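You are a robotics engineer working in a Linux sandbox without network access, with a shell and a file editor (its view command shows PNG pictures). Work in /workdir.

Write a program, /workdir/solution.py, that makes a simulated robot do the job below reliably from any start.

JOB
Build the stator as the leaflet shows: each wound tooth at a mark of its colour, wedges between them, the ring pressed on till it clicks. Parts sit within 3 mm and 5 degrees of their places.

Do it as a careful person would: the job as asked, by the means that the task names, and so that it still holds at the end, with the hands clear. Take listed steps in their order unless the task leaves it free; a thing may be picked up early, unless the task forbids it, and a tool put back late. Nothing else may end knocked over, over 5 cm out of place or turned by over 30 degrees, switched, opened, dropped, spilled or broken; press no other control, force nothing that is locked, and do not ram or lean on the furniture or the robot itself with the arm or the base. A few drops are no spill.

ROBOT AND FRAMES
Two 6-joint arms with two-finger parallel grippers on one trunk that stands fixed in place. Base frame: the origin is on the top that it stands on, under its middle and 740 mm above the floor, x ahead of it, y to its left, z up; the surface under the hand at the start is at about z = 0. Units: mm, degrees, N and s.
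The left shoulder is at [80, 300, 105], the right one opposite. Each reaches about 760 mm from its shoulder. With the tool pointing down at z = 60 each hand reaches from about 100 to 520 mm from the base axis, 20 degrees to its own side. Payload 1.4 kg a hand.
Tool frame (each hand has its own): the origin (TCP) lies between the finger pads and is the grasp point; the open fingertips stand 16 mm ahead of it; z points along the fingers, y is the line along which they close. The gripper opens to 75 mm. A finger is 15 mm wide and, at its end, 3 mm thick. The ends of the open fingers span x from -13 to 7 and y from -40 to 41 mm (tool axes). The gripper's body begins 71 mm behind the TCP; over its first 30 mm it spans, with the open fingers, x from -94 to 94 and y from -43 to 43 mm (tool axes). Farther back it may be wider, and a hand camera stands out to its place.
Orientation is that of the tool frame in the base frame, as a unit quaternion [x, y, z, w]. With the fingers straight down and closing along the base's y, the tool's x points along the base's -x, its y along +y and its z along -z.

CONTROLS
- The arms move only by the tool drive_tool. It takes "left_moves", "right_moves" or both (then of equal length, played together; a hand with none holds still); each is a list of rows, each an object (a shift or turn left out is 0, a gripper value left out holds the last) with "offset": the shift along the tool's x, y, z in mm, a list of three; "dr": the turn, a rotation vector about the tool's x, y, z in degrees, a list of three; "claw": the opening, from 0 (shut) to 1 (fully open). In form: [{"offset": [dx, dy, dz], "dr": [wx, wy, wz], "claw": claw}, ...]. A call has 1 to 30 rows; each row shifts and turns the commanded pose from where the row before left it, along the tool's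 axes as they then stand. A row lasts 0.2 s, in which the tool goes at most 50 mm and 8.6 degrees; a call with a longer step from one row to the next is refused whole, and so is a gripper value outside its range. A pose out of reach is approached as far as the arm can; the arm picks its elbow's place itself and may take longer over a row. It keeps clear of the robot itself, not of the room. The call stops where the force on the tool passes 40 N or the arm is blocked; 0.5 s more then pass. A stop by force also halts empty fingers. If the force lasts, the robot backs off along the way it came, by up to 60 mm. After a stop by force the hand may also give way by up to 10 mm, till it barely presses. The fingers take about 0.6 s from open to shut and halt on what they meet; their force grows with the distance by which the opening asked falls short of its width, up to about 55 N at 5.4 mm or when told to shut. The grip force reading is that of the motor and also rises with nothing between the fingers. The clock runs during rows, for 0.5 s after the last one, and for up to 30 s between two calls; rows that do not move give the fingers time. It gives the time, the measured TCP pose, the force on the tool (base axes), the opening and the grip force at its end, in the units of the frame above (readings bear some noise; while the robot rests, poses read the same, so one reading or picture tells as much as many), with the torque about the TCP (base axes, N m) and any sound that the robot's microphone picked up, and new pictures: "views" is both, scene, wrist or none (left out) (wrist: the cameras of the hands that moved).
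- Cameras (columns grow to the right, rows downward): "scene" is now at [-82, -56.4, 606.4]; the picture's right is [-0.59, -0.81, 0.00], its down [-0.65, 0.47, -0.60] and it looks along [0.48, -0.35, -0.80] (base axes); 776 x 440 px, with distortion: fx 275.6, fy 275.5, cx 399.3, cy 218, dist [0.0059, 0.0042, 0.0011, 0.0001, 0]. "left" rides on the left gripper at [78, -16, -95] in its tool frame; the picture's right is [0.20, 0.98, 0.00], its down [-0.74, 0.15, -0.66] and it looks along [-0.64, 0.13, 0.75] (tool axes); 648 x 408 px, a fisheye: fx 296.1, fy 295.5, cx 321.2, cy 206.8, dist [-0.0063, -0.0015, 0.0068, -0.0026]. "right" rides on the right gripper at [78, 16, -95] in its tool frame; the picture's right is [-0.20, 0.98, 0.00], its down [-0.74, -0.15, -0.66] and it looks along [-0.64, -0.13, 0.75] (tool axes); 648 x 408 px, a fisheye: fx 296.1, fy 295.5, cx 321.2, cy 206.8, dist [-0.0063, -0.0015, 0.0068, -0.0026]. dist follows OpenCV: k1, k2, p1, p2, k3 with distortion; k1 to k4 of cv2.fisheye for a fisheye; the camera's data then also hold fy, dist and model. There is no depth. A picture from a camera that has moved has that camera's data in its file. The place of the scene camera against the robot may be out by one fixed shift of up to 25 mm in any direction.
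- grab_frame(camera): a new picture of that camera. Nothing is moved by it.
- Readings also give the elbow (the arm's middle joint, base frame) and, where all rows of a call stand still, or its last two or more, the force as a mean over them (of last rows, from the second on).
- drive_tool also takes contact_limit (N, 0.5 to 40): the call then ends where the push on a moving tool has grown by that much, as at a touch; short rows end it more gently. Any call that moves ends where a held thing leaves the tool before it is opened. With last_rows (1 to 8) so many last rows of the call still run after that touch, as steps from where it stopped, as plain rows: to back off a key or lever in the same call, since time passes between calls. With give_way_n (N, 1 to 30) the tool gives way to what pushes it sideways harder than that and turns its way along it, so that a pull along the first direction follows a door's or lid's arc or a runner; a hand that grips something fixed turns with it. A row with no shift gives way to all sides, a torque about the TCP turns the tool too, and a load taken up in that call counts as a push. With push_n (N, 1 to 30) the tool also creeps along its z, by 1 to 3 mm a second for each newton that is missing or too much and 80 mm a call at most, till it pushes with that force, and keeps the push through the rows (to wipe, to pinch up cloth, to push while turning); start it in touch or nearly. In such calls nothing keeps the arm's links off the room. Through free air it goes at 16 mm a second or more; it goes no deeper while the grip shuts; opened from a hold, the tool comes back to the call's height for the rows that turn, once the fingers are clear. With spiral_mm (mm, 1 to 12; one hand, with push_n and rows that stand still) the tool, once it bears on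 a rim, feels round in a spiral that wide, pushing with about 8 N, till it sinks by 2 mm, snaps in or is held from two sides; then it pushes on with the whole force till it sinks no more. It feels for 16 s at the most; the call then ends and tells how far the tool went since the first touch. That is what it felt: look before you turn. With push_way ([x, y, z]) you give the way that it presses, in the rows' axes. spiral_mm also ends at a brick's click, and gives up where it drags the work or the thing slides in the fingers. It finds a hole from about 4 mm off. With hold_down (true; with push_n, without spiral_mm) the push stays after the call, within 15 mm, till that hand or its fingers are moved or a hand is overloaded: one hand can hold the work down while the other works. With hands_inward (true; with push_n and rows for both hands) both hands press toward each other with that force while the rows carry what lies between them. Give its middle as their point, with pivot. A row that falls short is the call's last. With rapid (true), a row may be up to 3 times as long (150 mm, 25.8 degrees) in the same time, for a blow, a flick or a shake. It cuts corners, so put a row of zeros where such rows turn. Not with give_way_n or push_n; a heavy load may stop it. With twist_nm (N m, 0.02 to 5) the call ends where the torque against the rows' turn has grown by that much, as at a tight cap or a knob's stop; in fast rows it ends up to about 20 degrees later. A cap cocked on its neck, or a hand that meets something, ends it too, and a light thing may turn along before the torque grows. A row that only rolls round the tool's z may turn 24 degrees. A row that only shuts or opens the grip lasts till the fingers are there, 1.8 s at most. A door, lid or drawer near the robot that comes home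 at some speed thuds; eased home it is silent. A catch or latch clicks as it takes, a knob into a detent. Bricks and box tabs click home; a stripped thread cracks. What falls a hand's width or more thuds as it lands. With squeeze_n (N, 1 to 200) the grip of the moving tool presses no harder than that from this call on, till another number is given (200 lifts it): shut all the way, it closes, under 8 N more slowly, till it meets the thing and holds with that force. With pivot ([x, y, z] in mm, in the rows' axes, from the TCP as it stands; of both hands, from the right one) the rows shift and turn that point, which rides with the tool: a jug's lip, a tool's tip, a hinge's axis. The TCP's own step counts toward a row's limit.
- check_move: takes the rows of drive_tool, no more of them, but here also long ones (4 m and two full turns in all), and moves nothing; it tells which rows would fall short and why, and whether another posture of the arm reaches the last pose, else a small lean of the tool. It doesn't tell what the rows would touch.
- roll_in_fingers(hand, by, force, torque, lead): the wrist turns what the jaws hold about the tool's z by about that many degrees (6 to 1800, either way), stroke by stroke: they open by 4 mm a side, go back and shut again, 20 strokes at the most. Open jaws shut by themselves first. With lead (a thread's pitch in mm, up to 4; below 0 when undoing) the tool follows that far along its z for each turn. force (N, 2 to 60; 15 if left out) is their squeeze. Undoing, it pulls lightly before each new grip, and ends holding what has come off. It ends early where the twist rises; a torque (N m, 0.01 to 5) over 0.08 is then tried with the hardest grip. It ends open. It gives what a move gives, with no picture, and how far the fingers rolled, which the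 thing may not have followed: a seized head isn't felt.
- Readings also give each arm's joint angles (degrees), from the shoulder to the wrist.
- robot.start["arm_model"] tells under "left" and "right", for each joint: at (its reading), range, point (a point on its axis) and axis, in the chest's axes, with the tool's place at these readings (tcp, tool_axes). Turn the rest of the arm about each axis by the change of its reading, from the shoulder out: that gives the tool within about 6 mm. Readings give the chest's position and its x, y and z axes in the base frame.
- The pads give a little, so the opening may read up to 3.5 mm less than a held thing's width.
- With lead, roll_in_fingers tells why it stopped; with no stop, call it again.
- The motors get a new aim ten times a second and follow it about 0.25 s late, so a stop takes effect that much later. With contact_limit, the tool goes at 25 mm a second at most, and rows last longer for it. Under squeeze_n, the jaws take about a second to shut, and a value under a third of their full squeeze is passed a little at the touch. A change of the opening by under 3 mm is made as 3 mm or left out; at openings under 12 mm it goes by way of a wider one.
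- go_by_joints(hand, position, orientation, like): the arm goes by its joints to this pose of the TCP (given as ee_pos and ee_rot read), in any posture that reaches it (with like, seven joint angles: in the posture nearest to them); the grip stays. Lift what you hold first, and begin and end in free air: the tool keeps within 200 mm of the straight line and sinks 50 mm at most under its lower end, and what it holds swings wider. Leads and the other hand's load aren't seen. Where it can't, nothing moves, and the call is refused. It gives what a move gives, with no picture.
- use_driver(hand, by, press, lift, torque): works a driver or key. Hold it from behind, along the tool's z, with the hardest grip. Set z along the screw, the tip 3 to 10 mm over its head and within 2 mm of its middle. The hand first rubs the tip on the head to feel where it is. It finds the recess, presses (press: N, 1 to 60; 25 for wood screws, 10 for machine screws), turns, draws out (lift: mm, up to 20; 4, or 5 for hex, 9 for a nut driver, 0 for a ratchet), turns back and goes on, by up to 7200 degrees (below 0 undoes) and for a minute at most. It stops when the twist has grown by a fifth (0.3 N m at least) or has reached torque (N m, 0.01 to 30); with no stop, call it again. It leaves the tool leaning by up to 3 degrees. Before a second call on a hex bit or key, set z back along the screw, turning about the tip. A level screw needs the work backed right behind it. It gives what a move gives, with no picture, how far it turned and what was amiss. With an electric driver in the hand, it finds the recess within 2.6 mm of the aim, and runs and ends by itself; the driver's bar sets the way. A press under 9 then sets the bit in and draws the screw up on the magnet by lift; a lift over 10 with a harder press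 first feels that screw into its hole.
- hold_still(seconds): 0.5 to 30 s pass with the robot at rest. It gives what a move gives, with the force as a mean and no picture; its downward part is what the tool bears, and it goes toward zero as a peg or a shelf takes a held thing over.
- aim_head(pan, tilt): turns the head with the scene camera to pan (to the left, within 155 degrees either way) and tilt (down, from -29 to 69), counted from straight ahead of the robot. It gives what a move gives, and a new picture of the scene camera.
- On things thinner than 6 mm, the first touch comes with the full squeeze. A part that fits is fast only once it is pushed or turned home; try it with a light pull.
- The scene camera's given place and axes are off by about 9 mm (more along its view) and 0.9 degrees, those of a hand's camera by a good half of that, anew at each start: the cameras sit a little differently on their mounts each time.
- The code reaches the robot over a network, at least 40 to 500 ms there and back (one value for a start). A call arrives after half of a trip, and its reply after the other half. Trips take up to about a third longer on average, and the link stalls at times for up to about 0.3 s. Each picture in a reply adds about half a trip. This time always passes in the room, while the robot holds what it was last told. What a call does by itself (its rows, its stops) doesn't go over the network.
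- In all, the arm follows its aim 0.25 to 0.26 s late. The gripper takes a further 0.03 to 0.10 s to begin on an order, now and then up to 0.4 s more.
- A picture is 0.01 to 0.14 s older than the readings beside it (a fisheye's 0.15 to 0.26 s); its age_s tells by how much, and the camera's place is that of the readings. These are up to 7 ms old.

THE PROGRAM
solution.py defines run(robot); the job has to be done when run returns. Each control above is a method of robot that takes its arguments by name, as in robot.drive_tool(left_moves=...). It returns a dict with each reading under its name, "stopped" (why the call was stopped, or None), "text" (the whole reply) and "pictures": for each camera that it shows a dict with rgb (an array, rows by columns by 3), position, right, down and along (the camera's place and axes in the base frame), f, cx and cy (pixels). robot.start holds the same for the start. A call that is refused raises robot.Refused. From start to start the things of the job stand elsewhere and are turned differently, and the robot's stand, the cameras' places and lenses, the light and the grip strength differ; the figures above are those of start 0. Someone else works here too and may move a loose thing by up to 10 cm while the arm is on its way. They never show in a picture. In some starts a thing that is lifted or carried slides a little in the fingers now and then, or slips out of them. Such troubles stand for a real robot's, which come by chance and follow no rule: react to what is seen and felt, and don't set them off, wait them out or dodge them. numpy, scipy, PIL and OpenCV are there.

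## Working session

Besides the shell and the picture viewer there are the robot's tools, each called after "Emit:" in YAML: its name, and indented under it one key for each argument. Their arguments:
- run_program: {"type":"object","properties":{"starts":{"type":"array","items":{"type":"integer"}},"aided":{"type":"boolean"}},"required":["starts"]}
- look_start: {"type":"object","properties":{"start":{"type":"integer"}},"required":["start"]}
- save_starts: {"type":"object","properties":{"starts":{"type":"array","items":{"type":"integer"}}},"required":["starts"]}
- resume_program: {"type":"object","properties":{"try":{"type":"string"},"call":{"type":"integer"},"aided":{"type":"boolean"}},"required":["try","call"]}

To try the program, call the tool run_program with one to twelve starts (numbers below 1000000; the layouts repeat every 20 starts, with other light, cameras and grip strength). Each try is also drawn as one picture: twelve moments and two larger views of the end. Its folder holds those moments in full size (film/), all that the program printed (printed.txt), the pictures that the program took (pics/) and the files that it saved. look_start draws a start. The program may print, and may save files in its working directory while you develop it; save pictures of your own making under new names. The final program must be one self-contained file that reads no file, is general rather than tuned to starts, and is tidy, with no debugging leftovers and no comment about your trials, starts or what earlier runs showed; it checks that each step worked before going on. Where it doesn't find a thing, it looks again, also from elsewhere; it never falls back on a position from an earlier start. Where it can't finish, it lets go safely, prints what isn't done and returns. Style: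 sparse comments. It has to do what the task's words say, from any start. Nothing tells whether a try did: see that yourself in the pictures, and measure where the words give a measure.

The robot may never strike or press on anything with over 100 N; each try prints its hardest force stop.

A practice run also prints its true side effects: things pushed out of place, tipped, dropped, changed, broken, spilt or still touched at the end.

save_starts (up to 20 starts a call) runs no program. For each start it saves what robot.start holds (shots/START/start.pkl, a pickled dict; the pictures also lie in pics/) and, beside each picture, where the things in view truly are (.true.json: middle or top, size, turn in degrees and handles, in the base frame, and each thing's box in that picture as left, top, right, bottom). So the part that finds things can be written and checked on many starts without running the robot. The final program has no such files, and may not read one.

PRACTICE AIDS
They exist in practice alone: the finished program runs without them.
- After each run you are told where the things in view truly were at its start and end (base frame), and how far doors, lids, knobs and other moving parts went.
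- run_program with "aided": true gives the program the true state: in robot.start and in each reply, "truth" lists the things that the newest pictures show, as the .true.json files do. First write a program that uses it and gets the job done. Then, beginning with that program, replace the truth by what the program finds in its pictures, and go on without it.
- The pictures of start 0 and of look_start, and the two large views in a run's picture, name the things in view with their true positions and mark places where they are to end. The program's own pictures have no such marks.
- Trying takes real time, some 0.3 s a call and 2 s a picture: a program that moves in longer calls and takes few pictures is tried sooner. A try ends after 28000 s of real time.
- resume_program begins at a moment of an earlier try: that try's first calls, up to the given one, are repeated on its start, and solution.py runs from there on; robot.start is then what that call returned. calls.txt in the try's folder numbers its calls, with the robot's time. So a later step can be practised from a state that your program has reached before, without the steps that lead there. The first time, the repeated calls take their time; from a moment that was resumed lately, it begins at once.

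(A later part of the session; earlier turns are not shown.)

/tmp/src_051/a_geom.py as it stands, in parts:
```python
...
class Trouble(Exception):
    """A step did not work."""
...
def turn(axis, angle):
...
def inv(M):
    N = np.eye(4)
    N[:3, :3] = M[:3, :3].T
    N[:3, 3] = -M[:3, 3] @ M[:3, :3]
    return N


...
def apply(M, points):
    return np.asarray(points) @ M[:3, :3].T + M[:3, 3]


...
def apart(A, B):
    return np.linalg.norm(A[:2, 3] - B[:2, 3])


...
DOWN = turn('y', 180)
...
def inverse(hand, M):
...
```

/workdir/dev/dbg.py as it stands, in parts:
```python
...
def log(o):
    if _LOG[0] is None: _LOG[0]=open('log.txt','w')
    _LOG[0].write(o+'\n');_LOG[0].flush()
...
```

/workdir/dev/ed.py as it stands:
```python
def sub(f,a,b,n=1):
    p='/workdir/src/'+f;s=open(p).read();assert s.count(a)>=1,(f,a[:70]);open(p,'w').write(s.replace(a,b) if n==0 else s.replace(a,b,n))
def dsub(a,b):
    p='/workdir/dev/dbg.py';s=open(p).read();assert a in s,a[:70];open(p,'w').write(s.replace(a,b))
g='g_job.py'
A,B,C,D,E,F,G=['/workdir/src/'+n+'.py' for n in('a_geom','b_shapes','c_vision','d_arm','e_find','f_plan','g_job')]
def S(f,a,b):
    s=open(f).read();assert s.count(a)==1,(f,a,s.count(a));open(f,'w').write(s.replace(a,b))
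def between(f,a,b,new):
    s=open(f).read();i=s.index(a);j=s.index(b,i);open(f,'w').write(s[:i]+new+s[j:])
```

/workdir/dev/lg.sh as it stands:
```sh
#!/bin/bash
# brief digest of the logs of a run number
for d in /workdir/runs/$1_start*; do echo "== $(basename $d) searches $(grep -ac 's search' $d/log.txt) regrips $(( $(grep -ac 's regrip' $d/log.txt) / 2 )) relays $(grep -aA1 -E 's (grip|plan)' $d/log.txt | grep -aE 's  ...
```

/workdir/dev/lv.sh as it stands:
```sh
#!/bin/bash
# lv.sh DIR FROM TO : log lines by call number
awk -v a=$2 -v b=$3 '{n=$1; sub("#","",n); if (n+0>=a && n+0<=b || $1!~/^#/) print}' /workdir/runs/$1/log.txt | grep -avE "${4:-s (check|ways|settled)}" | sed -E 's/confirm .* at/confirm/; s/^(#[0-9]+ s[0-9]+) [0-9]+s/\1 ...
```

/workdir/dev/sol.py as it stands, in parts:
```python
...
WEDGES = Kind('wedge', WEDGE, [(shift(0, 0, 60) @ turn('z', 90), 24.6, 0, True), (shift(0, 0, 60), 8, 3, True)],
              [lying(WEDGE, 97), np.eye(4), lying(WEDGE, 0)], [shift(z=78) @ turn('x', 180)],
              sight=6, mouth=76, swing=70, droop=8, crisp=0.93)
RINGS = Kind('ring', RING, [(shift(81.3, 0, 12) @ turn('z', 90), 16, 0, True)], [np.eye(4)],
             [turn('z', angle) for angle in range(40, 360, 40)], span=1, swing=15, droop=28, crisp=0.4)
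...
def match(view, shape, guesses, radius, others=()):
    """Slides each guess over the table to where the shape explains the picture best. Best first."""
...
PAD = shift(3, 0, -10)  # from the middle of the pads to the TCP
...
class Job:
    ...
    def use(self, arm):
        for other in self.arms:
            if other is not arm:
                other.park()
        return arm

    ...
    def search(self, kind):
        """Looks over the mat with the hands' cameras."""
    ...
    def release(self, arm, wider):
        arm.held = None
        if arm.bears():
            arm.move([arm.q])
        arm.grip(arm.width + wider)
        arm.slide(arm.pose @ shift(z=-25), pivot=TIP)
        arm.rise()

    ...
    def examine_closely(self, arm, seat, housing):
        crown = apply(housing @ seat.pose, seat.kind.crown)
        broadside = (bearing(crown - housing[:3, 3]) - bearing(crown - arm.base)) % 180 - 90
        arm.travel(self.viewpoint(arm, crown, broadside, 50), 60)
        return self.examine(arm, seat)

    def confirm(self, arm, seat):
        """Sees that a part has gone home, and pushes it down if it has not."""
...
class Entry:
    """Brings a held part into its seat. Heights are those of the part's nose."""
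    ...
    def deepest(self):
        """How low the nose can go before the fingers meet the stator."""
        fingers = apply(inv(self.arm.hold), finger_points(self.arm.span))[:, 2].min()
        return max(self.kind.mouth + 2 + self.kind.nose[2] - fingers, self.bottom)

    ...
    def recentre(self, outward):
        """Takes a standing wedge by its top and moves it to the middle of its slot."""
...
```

Emit:
run_program:
  starts: [209,214,206,205,218,210,216,211,213,204,201,202]
  aided: true

```text
start 209: the program ran to its end; ended at 988 s after 1000 calls; force stops 0; side effects: none; picture: runs/053_start209/film.png
truly, at the start (base frame, mm): red wound tooth middle [464.0, 248.0, 34.0], turned -18.0 degrees; yellow wound tooth middle [166.0, 438.0, 34.0], turned 47.0 degrees; blue wound tooth middle [410.0, 405.0, 34.0], turned 13.0 degrees; yellow wound tooth middle [329.0, 519.0, 34.0], turned 8.0 degrees; blue wound tooth middle [450.0, 487.0, 34.0], turned -9.0 degrees; red wound tooth middle [261.0, 314.0, 34.0], turned -23.0 degrees; yellow wound tooth middle [293.0, 417.0, 34.0], turned -68.0 degrees; blue wound tooth middle [447.0, 345.0, 34.0], turned 12.0 degrees; cream spacer wedge middle [189.0, -37.0, 45.0], turned -116.0 degrees; cream spacer wedge middle [167.0, -84.0, 45.0], turned -116.0 degrees; cream spacer wedge middle [144.0, -131.0, 45.0], turned -116.0 degrees; cream spacer wedge middle [225.0, -54.0, 45.0], turned -116.0 degrees; cream spacer wedge middle [203.0, -101.0, 45.0], turned -116.0 degrees; cream spacer wedge middle [181.0, -148.0, 45.0], turned -116.0 degrees; cream spacer wedge middle [261.0, -72.0, 45.0], turned -116.0 degrees; cream spacer wedge middle [239.0, -119.0, 45.0], turned -116.0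 degrees
truly, at the end (base frame, mm): red wound tooth middle [384.0, 191.0, 42.0], turned 60.0 degrees; yellow wound tooth middle [345.0, 198.0, 42.0], turned 100.0 degrees; blue wound tooth middle [310.0, 178.0, 42.0], turned 140.0 degrees; red wound tooth middle [384.0, 89.0, 42.0], turned -58.0 degrees; yellow wound tooth middle [310.0, 102.0, 42.0], turned -141.0 degrees; blue wound tooth middle [344.0, 82.0, 42.0], turned -99.0 degrees; red wound tooth middle [296.0, 140.0, 42.0], turned 180.0 degrees; yellow wound tooth middle [410.0, 119.0, 42.0], turned -17.0 degrees; blue wound tooth middle [410.0, 161.0, 42.0], turned 20.0 degrees; cream spacer wedge middle [302.0, 160.0, 47.0], turned 159.0 degrees; cream spacer wedge middle [364.0, 83.0, 47.0], turned -79.0 degrees; cream spacer wedge middle [399.0, 102.0, 47.0], turned -38.0 degrees; cream spacer wedge middle [301.0, 121.0, 47.0], turned -160.0 degrees; cream spacer wedge middle [365.0, 196.0, 47.0], turned 80.0 degrees; cream spacer wedge middle [411.0, 139.0, 47.0], turned 2.0 degrees; cream spacer wedge middle [325.0, 89.0, 47.0], turned -120.0 degrees

start 214: the program ran to its end; ended at 762 s after 571 calls; force stops 0; side effects: none; picture: runs/053_start214/film.png
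truly, at the start (base frame, mm): red wound tooth middle [397.0, 10.0, 34.0], turned 67.0 degrees; yellow wound tooth middle [53.0, -94.0, 34.0], turned 49.0 degrees; blue wound tooth middle [297.0, 82.0, 34.0], turned 38.0 degrees; red wound tooth middle [222.0, -188.0, 34.0], turned 93.0 degrees; yellow wound tooth middle [186.0, -30.0, 34.0], turned 26.0 degrees; blue wound tooth middle [192.0, 95.0, 34.0], turned 69.0 degrees; red wound tooth middle [312.0, -116.0, 34.0], turned -169.0 degrees; yellow wound tooth middle [243.0, 37.0, 34.0], turned 1.0 degrees; blue wound tooth middle [259.0, -57.0, 34.0], turned 64.0 degrees; cream spacer wedge middle [354.0, -360.0, 45.0], turned -18.0 degrees; cream spacer wedge middle [404.0, -375.0, 45.0], turned -18.0 degrees; cream spacer wedge middle [453.0, -391.0, 45.0], turned -18.0 degrees; cream spacer wedge middle [366.0, -322.0, 45.0], turned -18.0 degrees; cream spacer wedge middle [416.0, -337.0, 45.0], turned -18.0 degrees; cream spacer wedge middle [465.0, -353.0, 45.0], turned -18.0 degrees; cream spacer wedge middle [378.0, -284.0, 45.0], turned -18.0 degrees
truly, at the end (base frame, mm): red wound tooth middle [491.0, -161.0, 42.0], turned -13.0 degrees; yellow wound tooth middle [386.0, -112.0, 42.0], turned 143.0 degrees; blue wound tooth middle [376.0, -150.0, 42.0], turned -176.0 degrees; red wound tooth middle [419.0, -89.0, 42.0], turned 102.0 degrees; yellow wound tooth middle [489.0, -121.0, 42.0], turned 27.0 degrees; blue wound tooth middle [461.0, -92.0, 42.0], turned 68.0 degrees; red wound tooth middle [394.0, -186.0, 42.0], turned -135.0 degrees; yellow wound tooth middle [429.0, -204.0, 42.0], turned -95.0 degrees; blue wound tooth middle [468.0, -194.0, 42.0], turned -55.0 degrees; cream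 spacer wedge middle [382.0, -169.0, 47.0], turned -156.0 degrees; cream spacer wedge middle [450.0, -201.0, 47.0], turned -75.0 degrees; cream spacer wedge middle [440.0, -88.0, 47.0], turned 87.0 degrees; cream spacer wedge middle [411.0, -196.0, 47.0], turned -115.0 degrees; cream spacer wedge middle [476.0, -105.0, 47.0], turned 48.0 degrees; cream spacer wedge middle [378.0, -130.0, 47.0], turned 164.0 degrees; cream spacer wedge middle [400.0, -97.0, 47.0], turned 121.0 degrees

start 206: the program ran to its end; ended at 988 s after 843 calls; force stops 0; side effects: none; picture: runs/053_start206/film.png
truly, at the start (base frame, mm): red wound tooth middle [460.0, 77.0, 34.0], turned 168.0 degrees; yellow wound tooth middle [248.0, 325.0, 34.0], turned -16.0 degrees; blue wound tooth middle [432.0, 192.0, 34.0], turned -5.0 degrees; red wound tooth middle [232.0, 241.0, 34.0], turned -46.0 degrees; yellow wound tooth middle [349.0, 305.0, 34.0], turned 17.0 degrees; blue wound tooth middle [437.0, 267.0, 34.0], turned -26.0 degrees; red wound tooth middle [251.0, 84.0, 34.0], turned -28.0 degrees; yellow wound tooth middle [306.0, 240.0, 34.0], turned -153.0 degrees; blue wound tooth middle [393.0, 98.0, 34.0], turned -35.0 degrees; cream spacer wedge middle [151.0, -180.0, 45.0], turned -78.0 degrees; cream spacer wedge middle [162.0, -231.0, 45.0], turned -78.0 degrees; cream spacer wedge middle [173.0, -282.0, 45.0], turned -78.0 degrees; cream spacer wedge middle [191.0, -172.0, 45.0], turned -78.0 degrees; cream spacer wedge middle [201.0, -223.0, 45.0], turned -78.0 degrees; cream spacer wedge middle [212.0, -274.0, 45.0], turned -78.0 degrees; cream spacer wedge middle [230.0, -164.0, 45.0], turned -78.0 degrees
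truly, at the end (base frame, mm): red wound tooth middle [385.0, -9.0, 42.0], turned 60.0 degrees; yellow wound tooth middle [310.0, -98.0, 42.0], turned -140.0 degrees; blue wound tooth middle [410.0, -40.0, 42.0], turned 20.0 degrees; red wound tooth middle [296.0, -61.0, 42.0], turned 180.0 degrees; yellow wound tooth middle [345.0, -2.0, 42.0], turned 99.0 degrees; blue wound tooth middle [310.0, -22.0, 42.0], turned 140.0 degrees; red wound tooth middle [384.0, -111.0, 42.0], turned -61.0 degrees; yellow wound tooth middle [411.0, -80.0, 42.0], turned -20.0 degrees; blue wound tooth middle [345.0, -118.0, 42.0], turned -101.0 degrees; cream spacer wedge middle [300.0, -80.0, 47.0], turned -160.0 degrees; cream spacer wedge middle [326.0, -10.0, 47.0], turned 120.0 degrees; cream spacer wedge middle [301.0, -41.0, 47.0], turned 160.0 degrees; cream spacer wedge middle [326.0, -110.0, 47.0], turned -122.0 degrees; cream spacer wedge middle [399.0, -96.0, 47.0], turned -40.0 degrees; cream spacer wedge middle [364.0, -3.0, 47.0], turned 79.0 degrees; cream spacer wedge middle [399.0, -23.0, 47.0], turned 40.0 degrees

start 205: the program ran to its end; ended at 810 s after 522 calls; force stops 0; side effects: none; picture: runs/053_start205/film.png
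truly, at the start (base frame, mm): red wound tooth middle [410.0, -19.0, 34.0], turned 72.0 degrees; yellow wound tooth middle [91.0, 18.0, 34.0], turned 36.0 degrees; blue wound tooth middle [360.0, 28.0, 34.0], turned 14.0 degrees; red wound tooth middle [125.0, -112.0, 34.0], turned 68.0 degrees; yellow wound tooth middle [179.0, 55.0, 34.0], turned 34.0 degrees; blue wound tooth middle [177.0, 134.0, 34.0], turned 46.0 degrees; red wound tooth middle [231.0, -108.0, 34.0], turned 64.0 degrees; yellow wound tooth middle [250.0, 31.0, 34.0], turned -136.0 degrees; blue wound tooth middle [303.0, -177.0, 34.0], turned 56.0 degrees; cream spacer wedge middle [364.0, -463.0, 45.0], turned -11.0 degrees; cream spacer wedge middle [415.0, -473.0, 45.0], turned -11.0 degrees; cream spacer wedge middle [466.0, -483.0, 45.0], turned -11.0 degrees; cream spacer wedge middle [372.0, -424.0, 45.0], turned -11.0 degrees; cream spacer wedge middle [423.0, -434.0, 45.0], turned -11.0 degrees; cream spacer wedge middle [474.0, -444.0, 45.0], turned -11.0 degrees; cream spacer wedge middle [380.0, -384.0, 45.0], turned -11.0 degrees
truly, at the end (base frame, mm): red wound tooth middle [420.0, -89.0, 42.0], turned 104.0 degrees; yellow wound tooth middle [430.0, -203.0, 42.0], turned -94.0 degrees; blue wound tooth middle [376.0, -150.0, 42.0], turned -175.0 degrees; red wound tooth middle [491.0, -160.0, 42.0], turned -15.0 degrees; yellow wound tooth middle [488.0, -120.0, 42.0], turned 24.0 degrees; blue wound tooth middle [468.0, -193.0, 42.0], turned -55.0 degrees; red wound tooth middle [394.0, -186.0, 42.0], turned -135.0 degrees; yellow wound tooth middle [386.0, -112.0, 42.0], turned 144.0 degrees; blue wound tooth middle [459.0, -92.0, 42.0], turned 64.0 degrees; cream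 spacer wedge middle [492.0, -140.0, 47.0], turned 5.0 degrees; cream spacer wedge middle [440.0, -89.0, 47.0], turned 85.0 degrees; cream spacer wedge middle [380.0, -131.0, 47.0], turned 164.0 degrees; cream spacer wedge middle [410.0, -197.0, 47.0], turned -114.0 degrees; cream spacer wedge middle [482.0, -178.0, 47.0], turned -35.0 degrees; cream spacer wedge middle [449.0, -199.0, 47.0], turned -74.0 degrees; cream spacer wedge middle [384.0, -169.0, 47.0], turned -155.0 degrees

start 218: the program ran to its end; ended at 808 s after 597 calls; force stops 0; side effects: none; picture: runs/053_start218/film.png
truly, at the start (base frame, mm): red wound tooth middle [391.0, 89.0, 34.0], turned 73.0 degrees; yellow wound tooth middle [126.0, -103.0, 34.0], turned 73.0 degrees; blue wound tooth middle [344.0, 11.0, 34.0], turned 33.0 degrees; red wound tooth middle [162.0, -42.0, 34.0], turned 72.0 degrees; yellow wound tooth middle [130.0, 24.0, 34.0], turned 35.0 degrees; blue wound tooth middle [151.0, 105.0, 34.0], turned 141.0 degrees; red wound tooth middle [235.0, -123.0, 34.0], turned 42.0 degrees; yellow wound tooth middle [209.0, 12.0, 34.0], turned 65.0 degrees; blue wound tooth middle [280.0, -16.0, 34.0], turned 49.0 degrees; cream spacer wedge middle [347.0, -355.0, 45.0], turned -73.0 degrees; cream spacer wedge middle [363.0, -404.0, 45.0], turned -73.0 degrees; cream spacer wedge middle [378.0, -454.0, 45.0], turned -73.0 degrees; cream spacer wedge middle [386.0, -343.0, 45.0], turned -73.0 degrees; cream spacer wedge middle [401.0, -392.0, 45.0], turned -73.0 degrees; cream spacer wedge middle [417.0, -442.0, 45.0], turned -73.0 degrees; cream spacer wedge middle [424.0, -331.0, 45.0], turned -73.0 degrees
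truly, at the end (base frame, mm): red wound tooth middle [394.0, -186.0, 42.0], turned -136.0 degrees; yellow wound tooth middle [387.0, -111.0, 42.0], turned 145.0 degrees; blue wound tooth middle [376.0, -150.0, 42.0], turned -175.0 degrees; red wound tooth middle [492.0, -161.0, 42.0], turned -14.0 degrees; yellow wound tooth middle [488.0, -120.0, 42.0], turned 24.0 degrees; blue wound tooth middle [460.0, -92.0, 42.0], turned 65.0 degrees; red wound tooth middle [420.0, -89.0, 42.0], turned 105.0 degrees; yellow wound tooth middle [430.0, -204.0, 42.0], turned -96.0 degrees; blue wound tooth middle [469.0, -193.0, 42.0], turned -55.0 degrees; cream spacer wedge middle [383.0, -169.0, 47.0], turned -155.0 degrees; cream spacer wedge middle [439.0, -87.0, 47.0], turned 85.0 degrees; cream spacer wedge middle [401.0, -97.0, 47.0], turned 125.0 degrees; cream spacer wedge middle [411.0, -198.0, 47.0], turned -116.0 degrees; cream spacer wedge middle [476.0, -104.0, 47.0], turned 45.0 degrees; cream spacer wedge middle [483.0, -179.0, 47.0], turned -34.0 degrees; cream spacer wedge middle [380.0, -129.0, 47.0], turned 165.0 degrees

start 210: the program ran to its end; ended at 738 s after 602 calls; force stops 0; side effects: none; picture: runs/053_start210/film.png
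truly, at the start (base frame, mm): red wound tooth middle [436.0, 280.0, 34.0], turned -4.0 degrees; yellow wound tooth middle [153.0, 446.0, 34.0], turned 22.0 degrees; blue wound tooth middle [462.0, 358.0, 34.0], turned 35.0 degrees; red wound tooth middle [161.0, 310.0, 34.0], turned -105.0 degrees; yellow wound tooth middle [320.0, 512.0, 34.0], turned -49.0 degrees; blue wound tooth middle [464.0, 510.0, 34.0], turned -13.0 degrees; red wound tooth middle [293.0, 254.0, 34.0], turned -4.0 degrees; yellow wound tooth middle [277.0, 436.0, 34.0], turned -29.0 degrees; blue wound tooth middle [378.0, 379.0, 34.0], turned 115.0 degrees; cream spacer wedge middle [104.0, 14.0, 45.0], turned -86.0 degrees; cream spacer wedge middle [107.0, -38.0, 45.0], turned -86.0 degrees; cream spacer wedge middle [111.0, -90.0, 45.0], turned -86.0 degrees; cream spacer wedge middle [144.0, 17.0, 45.0], turned -86.0 degrees; cream spacer wedge middle [147.0, -35.0, 45.0], turned -86.0 degrees; cream spacer wedge middle [151.0, -87.0, 45.0], turned -86.0 degrees; cream spacer wedge middle [183.0, 20.0, 45.0], turned -86.0 degrees
truly, at the end (base frame, mm): red wound tooth middle [385.0, 89.0, 42.0], turned -61.0 degrees; yellow wound tooth middle [345.0, 197.0, 42.0], turned 100.0 degrees; blue wound tooth middle [410.0, 161.0, 42.0], turned 20.0 degrees; red wound tooth middle [384.0, 190.0, 42.0], turned 60.0 degrees; yellow wound tooth middle [310.0, 102.0, 42.0], turned -140.0 degrees; blue wound tooth middle [344.0, 82.0, 42.0], turned -100.0 degrees; red wound tooth middle [296.0, 140.0, 42.0], turned -180.0 degrees; yellow wound tooth middle [410.0, 120.0, 42.0], turned -22.0 degrees; blue wound tooth middle [310.0, 178.0, 42.0], turned 140.0 degrees; cream spacer wedge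 middle [365.0, 197.0, 47.0], turned 80.0 degrees; cream spacer wedge middle [300.0, 160.0, 47.0], turned 160.0 degrees; cream spacer wedge middle [400.0, 178.0, 47.0], turned 40.0 degrees; cream spacer wedge middle [327.0, 189.0, 47.0], turned 120.0 degrees; cream spacer wedge middle [326.0, 90.0, 47.0], turned -120.0 degrees; cream spacer wedge middle [365.0, 84.0, 47.0], turned -80.0 degrees; cream spacer wedge middle [302.0, 120.0, 47.0], turned -160.0 degrees

start 216: the program ran to its end; ended at 1124 s after 760 calls; force stops 0; side effects: none; picture: runs/053_start216/film.png
truly, at the start (base frame, mm): red wound tooth middle [284.0, 59.0, 34.0], turned 25.0 degrees; yellow wound tooth middle [160.0, 271.0, 34.0], turned -31.0 degrees; blue wound tooth middle [494.0, 158.0, 34.0], turned 5.0 degrees; red wound tooth middle [155.0, 114.0, 34.0], turned 37.0 degrees; yellow wound tooth middle [294.0, 274.0, 34.0], turned -7.0 degrees; blue wound tooth middle [476.0, 298.0, 34.0], turned -14.0 degrees; red wound tooth middle [265.0, 177.0, 34.0], turned -175.0 degrees; yellow wound tooth middle [462.0, 225.0, 34.0], turned -15.0 degrees; blue wound tooth middle [385.0, 138.0, 34.0], turned 12.0 degrees; cream spacer wedge middle [160.0, -189.0, 45.0], turned -61.0 degrees; cream spacer wedge middle [186.0, -234.0, 45.0], turned -61.0 degrees; cream spacer wedge middle [211.0, -280.0, 45.0], turned -61.0 degrees; cream spacer wedge middle [195.0, -169.0, 45.0], turned -61.0 degrees; cream spacer wedge middle [221.0, -215.0, 45.0], turned -61.0 degrees; cream spacer wedge middle [246.0, -260.0, 45.0], turned -61.0 degrees; cream spacer wedge middle [230.0, -150.0, 45.0], turned -61.0 degrees
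truly, at the end (base frame, mm): red wound tooth middle [385.0, -9.0, 42.0], turned 61.0 degrees; yellow wound tooth middle [310.0, -98.0, 42.0], turned -141.0 degrees; blue wound tooth middle [344.0, -118.0, 42.0], turned -100.0 degrees; red wound tooth middle [384.0, -111.0, 42.0], turned -61.0 degrees; yellow wound tooth middle [345.0, -2.0, 42.0], turned 101.0 degrees; blue wound tooth middle [310.0, -22.0, 42.0], turned 140.0 degrees; red wound tooth middle [297.0, -60.0, 42.0], turned 179.0 degrees; yellow wound tooth middle [410.0, -81.0, 42.0], turned -20.0 degrees; blue wound tooth middle [410.0, -40.0, 42.0], turned 20.0 degrees; cream spacer wedge middle [301.0, -41.0, 47.0], turned 160.0 degrees; cream spacer wedge middle [327.0, -10.0, 47.0], turned 121.0 degrees; cream spacer wedge middle [400.0, -98.0, 47.0], turned -41.0 degrees; cream spacer wedge middle [326.0, -110.0, 47.0], turned -120.0 degrees; cream spacer wedge middle [301.0, -81.0, 47.0], turned -161.0 degrees; cream spacer wedge middle [365.0, -117.0, 47.0], turned -81.0 degrees; cream spacer wedge middle [365.0, -4.0, 47.0], turned 81.0 degrees

start 211: the program ran to its end; ended at 962 s after 685 calls; force stops 0; side effects: none; picture: runs/053_start211/film.png
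truly, at the start (base frame, mm): red wound tooth middle [323.0, 163.0, 34.0], turned -33.0 degrees; yellow wound tooth middle [225.0, 395.0, 34.0], turned 19.0 degrees; blue wound tooth middle [419.0, 315.0, 34.0], turned 4.0 degrees; red wound tooth middle [164.0, 283.0, 34.0], turned 5.0 degrees; yellow wound tooth middle [281.0, 328.0, 34.0], turned -13.0 degrees; blue wound tooth middle [402.0, 433.0, 34.0], turned -11.0 degrees; red wound tooth middle [222.0, 205.0, 34.0], turned 26.0 degrees; yellow wound tooth middle [409.0, 250.0, 34.0], turned -140.0 degrees; blue wound tooth middle [403.0, 156.0, 34.0], turned 13.0 degrees; cream spacer wedge middle [146.0, -76.0, 45.0], turned -54.0 degrees; cream spacer wedge middle [176.0, -118.0, 45.0], turned -54.0 degrees; cream spacer wedge middle [207.0, -160.0, 45.0], turned -54.0 degrees; cream spacer wedge middle [178.0, -53.0, 45.0], turned -54.0 degrees; cream spacer wedge middle [208.0, -95.0, 45.0], turned -54.0 degrees; cream spacer wedge middle [239.0, -137.0, 45.0], turned -54.0 degrees; cream spacer wedge middle [210.0, -29.0, 45.0], turned -54.0 degrees
truly, at the end (base frame, mm): red wound tooth middle [297.0, 40.0, 42.0], turned 180.0 degrees; yellow wound tooth middle [310.0, 3.0, 42.0], turned -140.0 degrees; blue wound tooth middle [310.0, 78.0, 42.0], turned 140.0 degrees; red wound tooth middle [384.0, 91.0, 42.0], turned 60.0 degrees; yellow wound tooth middle [345.0, 98.0, 42.0], turned 100.0 degrees; blue wound tooth middle [345.0, -18.0, 42.0], turned -100.0 degrees; red wound tooth middle [384.0, -11.0, 42.0], turned -60.0 degrees; yellow wound tooth middle [410.0, 19.0, 42.0], turned -20.0 degrees; blue wound tooth middle [410.0, 61.0, 42.0], turned 19.0 degrees; cream spacer wedge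 middle [326.0, 90.0, 47.0], turned 119.0 degrees; cream spacer wedge middle [302.0, 59.0, 47.0], turned 160.0 degrees; cream spacer wedge middle [327.0, -9.0, 47.0], turned -120.0 degrees; cream spacer wedge middle [301.0, 20.0, 47.0], turned -160.0 degrees; cream spacer wedge middle [411.0, 40.0, 47.0], turned -2.0 degrees; cream spacer wedge middle [365.0, -18.0, 47.0], turned -80.0 degrees; cream spacer wedge middle [399.0, 77.0, 47.0], turned 39.0 degrees

start 213: the program ran to its end; ended at 829 s after 650 calls; force stops 0; side effects: none; picture: runs/053_start213/film.png
truly, at the start (base frame, mm): red wound tooth middle [422.0, 185.0, 34.0], turned 1.0 degrees; yellow wound tooth middle [171.0, 310.0, 34.0], turned -21.0 degrees; blue wound tooth middle [421.0, 299.0, 34.0], turned -5.0 degrees; red wound tooth middle [246.0, 335.0, 34.0], turned 6.0 degrees; yellow wound tooth middle [341.0, 367.0, 34.0], turned -3.0 degrees; blue wound tooth middle [430.0, 401.0, 34.0], turned -5.0 degrees; red wound tooth middle [265.0, 241.0, 34.0], turned 145.0 degrees; yellow wound tooth middle [196.0, 218.0, 34.0], turned -16.0 degrees; blue wound tooth middle [365.0, 197.0, 34.0], turned 91.0 degrees; cream spacer wedge middle [187.0, -12.0, 45.0], turned -129.0 degrees; cream spacer wedge middle [154.0, -52.0, 45.0], turned -129.0 degrees; cream spacer wedge middle [121.0, -92.0, 45.0], turned -129.0 degrees; cream spacer wedge middle [218.0, -37.0, 45.0], turned -129.0 degrees; cream spacer wedge middle [185.0, -77.0, 45.0], turned -129.0 degrees; cream spacer wedge middle [152.0, -118.0, 45.0], turned -129.0 degrees; cream spacer wedge middle [249.0, -62.0, 45.0], turned -129.0 degrees
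truly, at the end (base frame, mm): red wound tooth middle [384.0, -11.0, 42.0], turned -60.0 degrees; yellow wound tooth middle [410.0, 20.0, 42.0], turned -20.0 degrees; blue wound tooth middle [410.0, 60.0, 42.0], turned 20.0 degrees; red wound tooth middle [296.0, 41.0, 42.0], turned -180.0 degrees; yellow wound tooth middle [310.0, 2.0, 42.0], turned -140.0 degrees; blue wound tooth middle [345.0, -18.0, 42.0], turned -101.0 degrees; red wound tooth middle [384.0, 90.0, 42.0], turned 60.0 degrees; yellow wound tooth middle [345.0, 98.0, 42.0], turned 100.0 degrees; blue wound tooth middle [310.0, 78.0, 42.0], turned 140.0 degrees; cream spacer wedge middle [302.0, 60.0, 47.0], turned 160.0 degrees; cream spacer wedge middle [327.0, -9.0, 47.0], turned -121.0 degrees; cream spacer wedge middle [327.0, 90.0, 47.0], turned 120.0 degrees; cream spacer wedge middle [302.0, 20.0, 47.0], turned -160.0 degrees; cream spacer wedge middle [400.0, 3.0, 47.0], turned -40.0 degrees; cream spacer wedge middle [366.0, 97.0, 47.0], turned 80.0 degrees; cream spacer wedge middle [399.0, 76.0, 47.0], turned 40.0 degrees

start 204: the program ran to its end; ended at 949 s after 638 calls; force stops 1, the hardest at 40 N; side effects: none; picture: runs/053_start204/film.png
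truly, at the start (base frame, mm): red wound tooth middle [391.0, 170.0, 34.0], turned 7.0 degrees; yellow wound tooth middle [170.0, 321.0, 34.0], turned 15.0 degrees; blue wound tooth middle [395.0, 327.0, 34.0], turned -13.0 degrees; red wound tooth middle [272.0, 309.0, 34.0], turned -9.0 degrees; yellow wound tooth middle [272.0, 420.0, 34.0], turned -20.0 degrees; blue wound tooth middle [459.0, 367.0, 34.0], turned -114.0 degrees; red wound tooth middle [228.0, 215.0, 34.0], turned 174.0 degrees; yellow wound tooth middle [418.0, 231.0, 34.0], turned 9.0 degrees; blue wound tooth middle [317.0, 191.0, 34.0], turned -23.0 degrees; cream spacer wedge middle [185.0, -152.0, 45.0], turned -81.0 degrees; cream spacer wedge middle [193.0, -204.0, 45.0], turned -81.0 degrees; cream spacer wedge middle [201.0, -255.0, 45.0], turned -81.0 degrees; cream spacer wedge middle [224.0, -146.0, 45.0], turned -81.0 degrees; cream spacer wedge middle [232.0, -198.0, 45.0], turned -81.0 degrees; cream spacer wedge middle [240.0, -249.0, 45.0], turned -81.0 degrees; cream spacer wedge middle [264.0, -140.0, 45.0], turned -81.0 degrees
truly, at the end (base frame, mm): red wound tooth middle [384.0, -11.0, 42.0], turned -60.0 degrees; yellow wound tooth middle [346.0, 98.0, 42.0], turned 102.0 degrees; blue wound tooth middle [410.0, 60.0, 42.0], turned 19.0 degrees; red wound tooth middle [296.0, 40.0, 42.0], turned -180.0 degrees; yellow wound tooth middle [410.0, 19.0, 42.0], turned -20.0 degrees; blue wound tooth middle [345.0, -18.0, 42.0], turned -100.0 degrees; red wound tooth middle [384.0, 91.0, 42.0], turned 60.0 degrees; yellow wound tooth middle [310.0, 2.0, 42.0], turned -140.0 degrees; blue wound tooth middle [310.0, 77.0, 42.0], turned 139.0 degrees; cream spacer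 wedge middle [366.0, 97.0, 47.0], turned 80.0 degrees; cream spacer wedge middle [301.0, 20.0, 47.0], turned -160.0 degrees; cream spacer wedge middle [300.0, 60.0, 47.0], turned 160.0 degrees; cream spacer wedge middle [398.0, 76.0, 47.0], turned 40.0 degrees; cream spacer wedge middle [327.0, -9.0, 47.0], turned -120.0 degrees; cream spacer wedge middle [365.0, -15.0, 47.0], turned -80.0 degrees; cream spacer wedge middle [413.0, 39.0, 47.0], turned 0.0 degrees

start 201: the program ran to its end; ended at 818 s after 680 calls; force stops 0; side effects: none; picture: runs/053_start201/film.png
truly, at the start (base frame, mm): red wound tooth middle [414.0, 222.0, 34.0], turned 6.0 degrees; yellow wound tooth middle [170.0, 260.0, 34.0], turned -17.0 degrees; blue wound tooth middle [426.0, 302.0, 34.0], turned -77.0 degrees; red wound tooth middle [250.0, 330.0, 34.0], turned -7.0 degrees; yellow wound tooth middle [214.0, 399.0, 34.0], turned 91.0 degrees; blue wound tooth middle [304.0, 424.0, 34.0], turned 15.0 degrees; red wound tooth middle [225.0, 148.0, 34.0], turned -35.0 degrees; yellow wound tooth middle [331.0, 306.0, 34.0], turned 4.0 degrees; blue wound tooth middle [309.0, 246.0, 34.0], turned -16.0 degrees; cream spacer wedge middle [210.0, -119.0, 45.0], turned -84.0 degrees; cream spacer wedge middle [215.0, -171.0, 45.0], turned -84.0 degrees; cream spacer wedge middle [220.0, -223.0, 45.0], turned -84.0 degrees; cream spacer wedge middle [250.0, -115.0, 45.0], turned -84.0 degrees; cream spacer wedge middle [255.0, -167.0, 45.0], turned -84.0 degrees; cream spacer wedge middle [260.0, -219.0, 45.0], turned -84.0 degrees; cream spacer wedge middle [289.0, -111.0, 45.0], turned -84.0 degrees
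truly, at the end (base frame, mm): red wound tooth middle [296.0, 41.0, 42.0], turned -177.0 degrees; yellow wound tooth middle [410.0, 20.0, 42.0], turned -20.0 degrees; blue wound tooth middle [345.0, -17.0, 42.0], turned -100.0 degrees; red wound tooth middle [384.0, 91.0, 42.0], turned 60.0 degrees; yellow wound tooth middle [345.0, 97.0, 42.0], turned 100.0 degrees; blue wound tooth middle [310.0, 78.0, 42.0], turned 140.0 degrees; red wound tooth middle [385.0, -11.0, 42.0], turned -60.0 degrees; yellow wound tooth middle [310.0, 2.0, 42.0], turned -140.0 degrees; blue wound tooth middle [411.0, 60.0, 42.0], turned 20.0 degrees; cream spacer wedge middle [399.0, 78.0, 47.0], turned 40.0 degrees; cream spacer wedge middle [326.0, 90.0, 47.0], turned 120.0 degrees; cream spacer wedge middle [302.0, 21.0, 47.0], turned -158.0 degrees; cream spacer wedge middle [365.0, 98.0, 47.0], turned 79.0 degrees; cream spacer wedge middle [327.0, -9.0, 47.0], turned -120.0 degrees; cream spacer wedge middle [301.0, 61.0, 47.0], turned 160.0 degrees; cream spacer wedge middle [413.0, 40.0, 47.0], turned 0.0 degrees

start 202: the program ran to its end; ended at 681 s after 545 calls; force stops 0; side effects: none; picture: runs/053_start202/film.png
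truly, at the start (base frame, mm): red wound tooth middle [419.0, 370.0, 34.0], turned -128.0 degrees; yellow wound tooth middle [140.0, 524.0, 34.0], turned 11.0 degrees; blue wound tooth middle [458.0, 461.0, 34.0], turned 26.0 degrees; red wound tooth middle [122.0, 427.0, 34.0], turned -16.0 degrees; yellow wound tooth middle [267.0, 571.0, 34.0], turned 6.0 degrees; blue wound tooth middle [364.0, 638.0, 34.0], turned 7.0 degrees; red wound tooth middle [196.0, 341.0, 34.0], turned 36.0 degrees; yellow wound tooth middle [237.0, 428.0, 34.0], turned -11.0 degrees; blue wound tooth middle [290.0, 344.0, 34.0], turned -34.0 degrees; cream spacer wedge middle [142.0, 100.0, 45.0], turned -87.0 degrees; cream spacer wedge middle [144.0, 48.0, 45.0], turned -87.0 degrees; cream spacer wedge middle [147.0, -4.0, 45.0], turned -87.0 degrees; cream spacer wedge middle [182.0, 102.0, 45.0], turned -87.0 degrees; cream spacer wedge middle [184.0, 50.0, 45.0], turned -87.0 degrees; cream spacer wedge middle [187.0, -2.0, 45.0], turned -87.0 degrees; cream spacer wedge middle [222.0, 104.0, 45.0], turned -87.0 degrees
truly, at the end (base frame, mm): red wound tooth middle [297.0, 240.0, 42.0], turned -179.0 degrees; yellow wound tooth middle [310.0, 202.0, 42.0], turned -140.0 degrees; blue wound tooth middle [310.0, 278.0, 42.0], turned 140.0 degrees; red wound tooth middle [384.0, 189.0, 42.0], turned -60.0 degrees; yellow wound tooth middle [345.0, 297.0, 42.0], turned 100.0 degrees; blue wound tooth middle [410.0, 260.0, 42.0], turned 20.0 degrees; red wound tooth middle [384.0, 291.0, 42.0], turned 60.0 degrees; yellow wound tooth middle [410.0, 220.0, 42.0], turned -20.0 degrees; blue wound tooth middle [345.0, 182.0, 42.0], turned -100.0 degrees; cream spacer wedge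 middle [365.0, 297.0, 47.0], turned 81.0 degrees; cream spacer wedge middle [326.0, 290.0, 47.0], turned 120.0 degrees; cream spacer wedge middle [399.0, 203.0, 47.0], turned -40.0 degrees; cream spacer wedge middle [302.0, 260.0, 47.0], turned 161.0 degrees; cream spacer wedge middle [325.0, 189.0, 47.0], turned -120.0 degrees; cream spacer wedge middle [400.0, 277.0, 47.0], turned 39.0 degrees; cream spacer wedge middle [300.0, 220.0, 47.0], turned -160.0 degrees
```

```bash
cd /workdir; bash dev/lg.sh 053 175 9 | grep -av "since the first touch.*it sank\|since the first touch.*held"
```

```text
== 053_start201 searches 0 regrips 7 relays 0 press 8
   #25 right hand out of reach, approached as far as the arm can: row 8 (row 8: joint 4 at its end (1 is at the shoulder); short by 3.0 mm and 8.0 degrees)
   #454 right hand out of reach, approached as far as the arm can: row 1 (row 1: joint 4 at its end (1 is at the shoulder); short by 13.0 mm and 2.0 degrees)
#680 s103 end filled [3, 3, 3, 9, 1] clicked True t 818  tooth min [-1.0 -0.8 0.0 0.1 0.0] max [0.5 0.5 0.0 3.1 0.0] wedge min [-1.0 -1.1 0.0 -0.9 0.0] max [1.3 0.9 0.0 2.1 0.
== 053_start202 searches 2 regrips 0 relays 1 press 8
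#545 s94 end filled [3, 3, 3, 9, 1] clicked True t 681  tooth min [-0.8 -0.3 0.0 -0.0 0.0] max [0.2 0.4 0.0 1.0 0.0] wedge min [-0.7 -0.8 0.0 -1.0 0.0] max [1.7 0.1 0.0 1.0 0.
== 053_start204 searches 0 regrips 3 relays 0 press 8
   #481 stopped in row 2 (right hand): the force on the tool passed its limit at 40 N (the readings are from after the stop); the commanded pose is now the measured one
#530 s78 pushed 2.76 [-0.1 -0.2 0.8] [1.2 2.9 1.0]
#531 s78 pushed 2.76 [3.0 -0.1 4.2] [-1.1 -2.0 9.6]
#532 s78 pushed 2.76 [-0.9 0.1 1.4] [-0.9 0.8 2.3]
#638 s101 end filled [3, 3, 3, 9, 1] clicked True t 949  tooth min [-0.4 -1.1 0.0 -0.9 0.0] max [0.2 0.6 0.0 2.1 0.0] wedge min [-1.7 -0.8 0.0 0.1 0.0] max [1.2 0.5 0.0 0.1 0.
== 053_start205 searches 0 regrips 1 relays 0 press 8
   #163 the right tool went since the first touch: [0.1, -0.2, 0.0]
   #239 the right tool went since the first touch: [0.1, -0.3, -0.2]
#522 s93 end filled [3, 3, 3, 9, 1] clicked True t 809  tooth min [-1.1 -0.5 0.0 -1.2 0.0] max [0.1 0.7 0.0 0.8 0.0] wedge min [-1.5 -0.6 0.0 -1.2 0.0] max [0.3 0.5 0.0 0.8 0.
== 053_start206 searches 0 regrips 16 relays 0 press 8
   #821 the right tool went since the first touch: [0.6, -0.1, 0.1]
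#843 s128 end filled [3, 3, 3, 9, 1] clicked True t 988  tooth min [-0.3 -0.5 0.0 -1.1 0.0] max [0.5 0.8 0.0 -0.1 0.0] wedge min [-0.7 -0.3 0.0 -2.1 0.0] max [1.2 1.1 0.0 -0.1
== 053_start209 searches 0 regrips 6 relays 3 press 8
   #640 left hand out of reach, approached as far as the arm can: row 1 (row 1: joint 4 at its end (1 is at the shoulder); short by 11.0 mm and 1.0 degrees)
   #833 left hand out of reach, approached as far as the arm can: row 1 (row 1: joint 4 at its end (1 is at the shoulder); short by 16.0 mm and 2.0 degrees)
#1000 s120 end filled [3, 3, 3, 9, 1] clicked True t 988  tooth min [-0.1 -0.7 0.0 -0.9 0.0] max [0.3 1.0 0.0 3.1 0.0] wedge min [-1.2 -0.9 0.0 -0.9 0.0] max [1.7 -0.2 0.0 2.1
== 053_start210 searches 0 regrips 4 relays 1 press 8
   #70 the left tool went since the first touch: [0.6, 0.0, 0.3]
#602 s96 end filled [3, 3, 3, 9, 1] clicked True t 737  tooth min [-0.8 -0.7 0.0 -2.1 0.0] max [0.3 0.9 0.0 -0.1 0.0] wedge min [-0.9 -0.5 0.0 -0.1 0.0] max [1.7 0.5 0.0 -0.1 
== 053_start211 searches 0 regrips 4 relays 1 press 8
   #197 the left tool went since the first touch: [-0.7, -0.8, -0.1]
#685 s98 end filled [3, 3, 3, 9, 1] clicked True t 962  tooth min [-0.8 -0.9 0.0 -0.9 0.0] max [0.2 0.9 0.0 0.1 0.0] wedge min [-1.4 -0.2 0.0 -1.9 0.0] max [1.6 0.5 0.0 0.1 0.
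== 053_start213 searches 2 regrips 2 relays 1 press 8
   #79 stopped in row 5 (left hand): the held thing left the tool; the commanded pose is now the measured one
#80 s11 trouble the red tooth has slipped out @[429.1 187.9 135.5]
   #221 stopped in row 5 (left hand): the held thing left the tool; the commanded pose is now the measured one
#222 s32 trouble the blue tooth has slipped out @[428.5 402.8 142.3]
   #264 the left tool went since the first touch: [0.2, -0.5, 0.0]
#650 s109 end filled [3, 3, 3, 9, 1] clicked True t 829  tooth min [-0.9 -0.8 0.0 -0.8 0.0] max [0.1 0.5 0.0 0.2 180.0] wedge min [-1.0 -0.9 0.0 -0.8 0.0] max [0.9 0.9 0.0 0.2
== 053_start214 searches 0 regrips 4 relays 0 press 8
   #203 right hand out of reach, approached as far as the arm can: row 3 (row 3: joint 4 at its end (1 is at the shoulder); short by 0.0 mm and 0.0 degrees) | the right tool w
#571 s101 end filled [3, 3, 3, 9, 1] clicked True t 761  tooth min [-1.3 -0.8 0.0 -2.7 0.0] max [0.7 1.0 0.0 3.3 0.0] wedge min [-1.5 -0.6 0.0 -3.7 0.0] max [2.2 1.1 0.0 3.3 0
== 053_start216 searches 0 regrips 9 relays 1 press 8
#760 s110 end filled [3, 3, 3, 9, 1] clicked True t 1123  tooth min [-0.8 -0.5 0.0 -0.7 0.0] max [0.5 0.4 0.0 1.3 0.0] wedge min [-0.4 -0.5 0.0 -0.7 0.0] max [1.4 1.5 0.0 1.3 
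== 053_start218 searches 0 regrips 3 relays 0 press 8
#597 s97 end filled [3, 3, 3, 9, 1] clicked True t 807  tooth min [-0.8 -0.5 0.0 -0.9 0.0] max [0.5 0.5 0.0 1.1 0.0] wedge min [-0.1 -1.2 0.0 -0.9 0.0] max [1.6 1.3 0.0 1.1 0.
```

```bash
cd /workdir; bash dev/lv.sh 053_start204 462 490 's (check|ways)' 170 | grep -av "^   #[0-35-9]" | head -24; grep -aE "confirm|regrip|plan wedge" runs/053_start206/log.txt | sed -E 's/^(#[0-9]+) s[0-9]+ [0-9]+s/\1/; s/confirm ([0-9.]+) ([0-9]+ [0-9]+) at \[(\S+) .*\]/c \2 \3/; s/ z 47.0.*//; s/plan wedge \[.*\] (\w+ w[0-9]+).*seat/P \1/' | grep -av regrip | awk 'NR>9' | tr '\n' ';' | cut -c1-2600
```

```text
#462 s68 down depth 41.0 of 49.1 nose [-0.1 -1.0] rot [-0.5 0.3 0.1] F [4.2 3.4 2.4]
#463 s68 down depth 51.2 of 49.1 nose [-2.3 -0.6] rot [-0.1 0.2 0.1] F [3.4 1.5 1.4]
#466 s69 confirm [0.6 0.1 0.0 -0.0 0.0 -2.0]
#467 s69 plan wedge [263.0 -144.3] right w25 cost 6.0 roll -35 tilt 30 -> seat -60
#469 s70 rack 0.98 [230.7 -200.0 -81.4] both 0.99/248 0.88/217 votes 2.43
#470 s70 plan wedge [263.2 -142.9] right w25 cost 6.0 roll -34 tilt 30 -> seat -60
#471 s70 settled 0 [-1.7 -0.5 -2.5] [-1.3 -0.5 -0.1]
#472 s70 settled 0 [0.4 0.1 -1.2] [-0.2 -0.2 2.1]
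#473 s70 grip w 23.6 off [0.4 -0.2 1.5]
#477 s71 sight 0.79 dhold [0.1 -2.2 1.6 -0.2 -0.2 -0.4] H 0.88 dH [1.4 1.6 -0.2]
#478 s71 settled 0 [-0.8 0.4 -0.1] [-5.7 -3.2 -3.7]
#479 s72 sight 0.92 dhold [-0.0 -0.0 0.2 1.2 -0.3 0.5] H 0.73 dH [1.5 1.2 -0.5]
#480 s72 settled 1 [1.2 -0.2 0.1] [-3.8 -2.3 -1.3]
   #481 stopped in row 2 (right hand): the force on the tool passed its limit at 40 N (the readings are from after the stop); the commanded pose is now the measured one
#486 s72 settled 5 [0.6 0.0 0.8] [-1.3 -1.7 -1.2]
#487 s72 down depth 12.5 of 47.5 nose [1.5 1.5] rot [-0.0 -0.1 0.1] F [4.1 1.9 1.3]
#488 s72 down depth 21.0 of 47.5 nose [0.5 0.3] rot [0.2 0.1 -0.1] F [1.6 1.3 -0.1]
#489 s72 down depth 38.7 of 47.5 nose [0.4 0.4] rot [0.2 -0.2 0.4] F [4.6 4.0 1.5]
#490 s72 down depth 46.9 of 47.5 nose [-0.7 1.3] rot [-0.1 0.1 -0.1] F [3.2 1.7 0.4]
#278 P right w25 140;#281 P right w25 140;#301 c 100 100 1.3 TRUE r 1.3;#302 P right w25 180;#305 P right w25 180;#325 c 100 100 0.1 TRUE r 0.6;#326 P right w25 -140;#329 P right w25 -140;#349 c 96 96 -1.6;#359 c 96 96 -1.5;#374 c 100 100 -0.1;#375 P right w8 100;#378 P right w8 100;#399 c 90 90 2.0 TRUE r 2.6;#401 c 98 98 2.2 TRUE r 2.6;#415 c 90 90 2.5 TRUE r 3.1;#417 c 96 96 2.6 TRUE r 3.1;#432 c 92 92 2.4 TRUE r 3.2;#434 c 100 100 2.4 TRUE r 3.2;#448 c 100 100 1.5 TRUE r 1.9;#450 c 100 100 1.6 TRUE r 1.9;#464 P right w8 60;#467 P right w8 60;#488 c 90 90 -1.5 TRUE r -1.7;#490 c 97 97 -1.7 TRUE r -1.7;#505 c 95 95 -0.1 TRUE r -0.5;#507 c 99 99 -0.4 TRUE r -0.5;#508 P right w25 -20;#511 P right w25 -20;#535 c 100 100 -0.2 TRUE r -0.5;#536 P right w8 -100;#539 P right w8 -100;#562 c 88 88 1.5 TRUE r 1.6;#564 c 96 96 1.4 TRUE r 1.6;#565 P right w25 -60;#568 P right w25 -60;#592 c 99 99 -1.9;#604 c 100 100 -0.2;#605 P right w8 20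;#608 P right w8 20;#633 c 97 97 2.4 TRUE r 2.3;#635 c 97 97 2.1 TRUE r 2.3;#658 c 0 66 8.7 TRUE r 2.1;#660 c 97 97 1.9 TRUE r 2.1;#678 c 0 76 6.4 TRUE r 2.1;#680 c 95 95 2.5 TRUE r 2.1;#697 c 72 72 1.9 TRUE r 2.1;#699 c 100 100 1.8 TRUE r 2.1;#714 c 100 100 0.4 TRUE r 0.1;#716 c 100 100 -0.2;#718 c 94 94 2.0 TRUE r 2.4;#719 c 89 89 2.0 TRUE r 2.4;#734 c 86 86 -0.4 TRUE r -0.5;#736 c 100 100 -0.6 TRUE r -0.5;#738 c 98 98 0.1 TRUE r 0.0;#740 c 95 95 -0.3 TRUE r -0.6;#742 c 100 100 1.5 TRUE r 1.7;#743 c 100 100 1.6 TRUE r 1.7;#758 c 96 96 1.8 TRUE r 1.8;#760 c 100 100 1.9 TRUE r 1.8;#777 c 93 93 2.1 TRUE r 3.2;#779 c 100 100 2.5 TRUE r 3.2;#793 c 95 95 0.0 TRUE r 0.1;#795 c 100 100 -0.2 TRUE r 0.1;#797 c 100 100 -0.2;#799 c 100 100 0.1 TRUE r 0.5;#801 c 92 92 1.1 TRUE r 1.3;
```

```bash
cd /workdir; cat > /tmp/t8.py <<'E'
import re,glob,numpy as np,sys
A=[];first=[]
for f in sorted(sum((glob.glob('/workdir/runs/%s*/log.txt'%p) for p in sys.argv[1:]),[])):
    if '049_start140' in f or '049_start143' in f or '051_start189' in f: continue
    last=None;w=None;pend=None;kind=None;fresh=False
    for l in open(f,errors='ignore'):
        m=re.match(r'#(\d+) s\d+ \d+s (\w+) (.*)',l)
        if not m: continue
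        n,tag,r=m.groups()
        if tag=='plan': kind=r.split()[0]
        if tag=='grip': fresh=True;gw=float(r.split()[1])
        if tag=='regrip': w=float(r.split()[0]);pend=last
        if tag=='confirm' and kind=='wedge':
            x=float(re.search(r'at \[(\S+)',r).group(1));t=re.search(r'TRUE r (\S+)',r);x=float(t.group(1)) if t and t.group(1)!='nan' else x
            if fresh: first.append((gw,x));fresh=False
            if pend is not None: A.append((w,pend,x));pend=None
            last=x
A=np.array(A);F=np.array(first)
for nm,k in(('edge',A[:,0]>15),('face',A[:,0]<15)):
    for sg in(1,-1):
        B=A[k&(A[:,1]*sg>0)]
        if len(B): print(nm,sg,len(B),'before %.1f after mean %.1f sd %.1f |after|<1.4: %.0f%% >2.8: %.0f%%'%(B[:,1].mean(),B[:,2].mean(),B[:,2].std(),100*(abs(B[:,2])<1.4).mean(),100*(abs(B[:,2])>2.8).mean()))
for nm,k in(('edge',F[:,0]>15),('face',F[:,0]<15)): print('first',nm,k.sum(),'mean %.2f sd %.2f'%(F[k,1].mean(),F[k,1].std()),np.percentile(F[k,1],[1,10,90,99]).round(1))
E
python /tmp/t8.py 049 050 051 053
```

```text
edge 1 73 before 2.2 after mean 0.3 sd 1.2 |after|<1.4: 67% >2.8: 4%
edge -1 56 before -2.2 after mean -0.3 sd 1.3 |after|<1.4: 71% >2.8: 2%
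face 1 31 before 2.1 after mean 1.0 sd 1.4 |after|<1.4: 48% >2.8: 13%
face -1 30 before -2.9 after mean 0.1 sd 1.4 |after|<1.4: 67% >2.8: 0%
first edge 328 mean 0.11 sd 1.47 [-3.4 -1.6  2.1  3.1]
first face 77 mean -0.67 sd 2.09 [-7.4 -3.1  1.7  2.6]
```

```bash
cd /workdir/dev; python - <<'E'
from ed import *
S(F,'self.fitter = None  # the arm that filled it, with its hold and opening','self.fitter = None  # the arm that filled it')
between(G,'''        seat.filled, seat.fitter = True''','''    def release(self''','''        seat.filled, seat.fitter = True, arm
        if seat.kind is WEDGES:
            self.unreviewed.append(seat)
            self.centre(arm, seat)
        elif seat.kind is not RINGS:
            self.confirm(arm, seat)

    def centre(self, arm, seat):
        """Sees that a wedge, which has play, stands in the middle of its slot."""
        entry = Entry(self, arm, seat)
        for window in np.linspace(1.4, 2.6, 7):
            entry.housing, error = self.confirm(arm, seat)
            outward = (apply(error, WEDGES.crown) - WEDGES.crown)[0]
            if abs(outward) < window:
                return
            entry.recentre(outward)
        raise Trouble('a wedge does not stay in its place')

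    def review(self):
        """Goes over the wedges again, since each one that moves shifts the teeth that hold its neighbours."""
        while self.unreviewed:
            seat = min(self.unreviewed, key=lambda each: each.fitter.parked)
            _, error, _ = self.examine_closely(self.use(seat.fitter), seat, self.housing)
            if error is None or np.linalg.norm(apply(error, WEDGES.crown) - WEDGES.crown) > 1.8:
                self.centre(seat.fitter, seat)
                self.unreviewed += [each for each in self.steps[3] if apart(each.pose, seat.pose) < 50 and each not in self.unreviewed]
            self.unreviewed.remove(seat)

''')
S(G,'''        arm, low = self.arm, self.deepest()
        arm.travel''','''        arm, (frame, self.arm.span, *_) = self.arm, WEDGES.grips[0]
        arm.hold = min((inv(frame @ turn('z', flip) @ DOWN @ PAD) for flip in (0, 180)),
                       key=lambda hold: abs(inverse(arm.hand, self.housing @ self.seat.pose @ inv(hold))[5]))
        low = self.deepest()
        arm.travel''')
E
grep -n "def apart" -A3 ../src/a_geom.py; cat x_drop2.py
```

```text
70:def apart(A, B):
71-    return np.linalg.norm(A[:2, 3] - B[:2, 3])
72-
73-
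_take=Job.take
def take(self,part,seat,seats):
    arm,goal=_take(self,part,seat,seats)
    n=sum(s.filled for st in self.steps for s in st)
    if isinstance(goal,Seat) and n not in DROPPED:
        DROPPED.add(n);arm.held=None;arm.grip(60);log('DROP %d at %s'%(n,f1(arm.pose[:3,3])));raise Trouble('dropped')
    return arm,goal
Job.take=take;DROPPED=set()
def build(self):
    self.persist(self.prepare, lambda: self.prepared, True)
    for step in self.steps[:3]:
        self.persist(self.advance, lambda: len(step) - len(empty(step)), len(step))
Job.build=build
```

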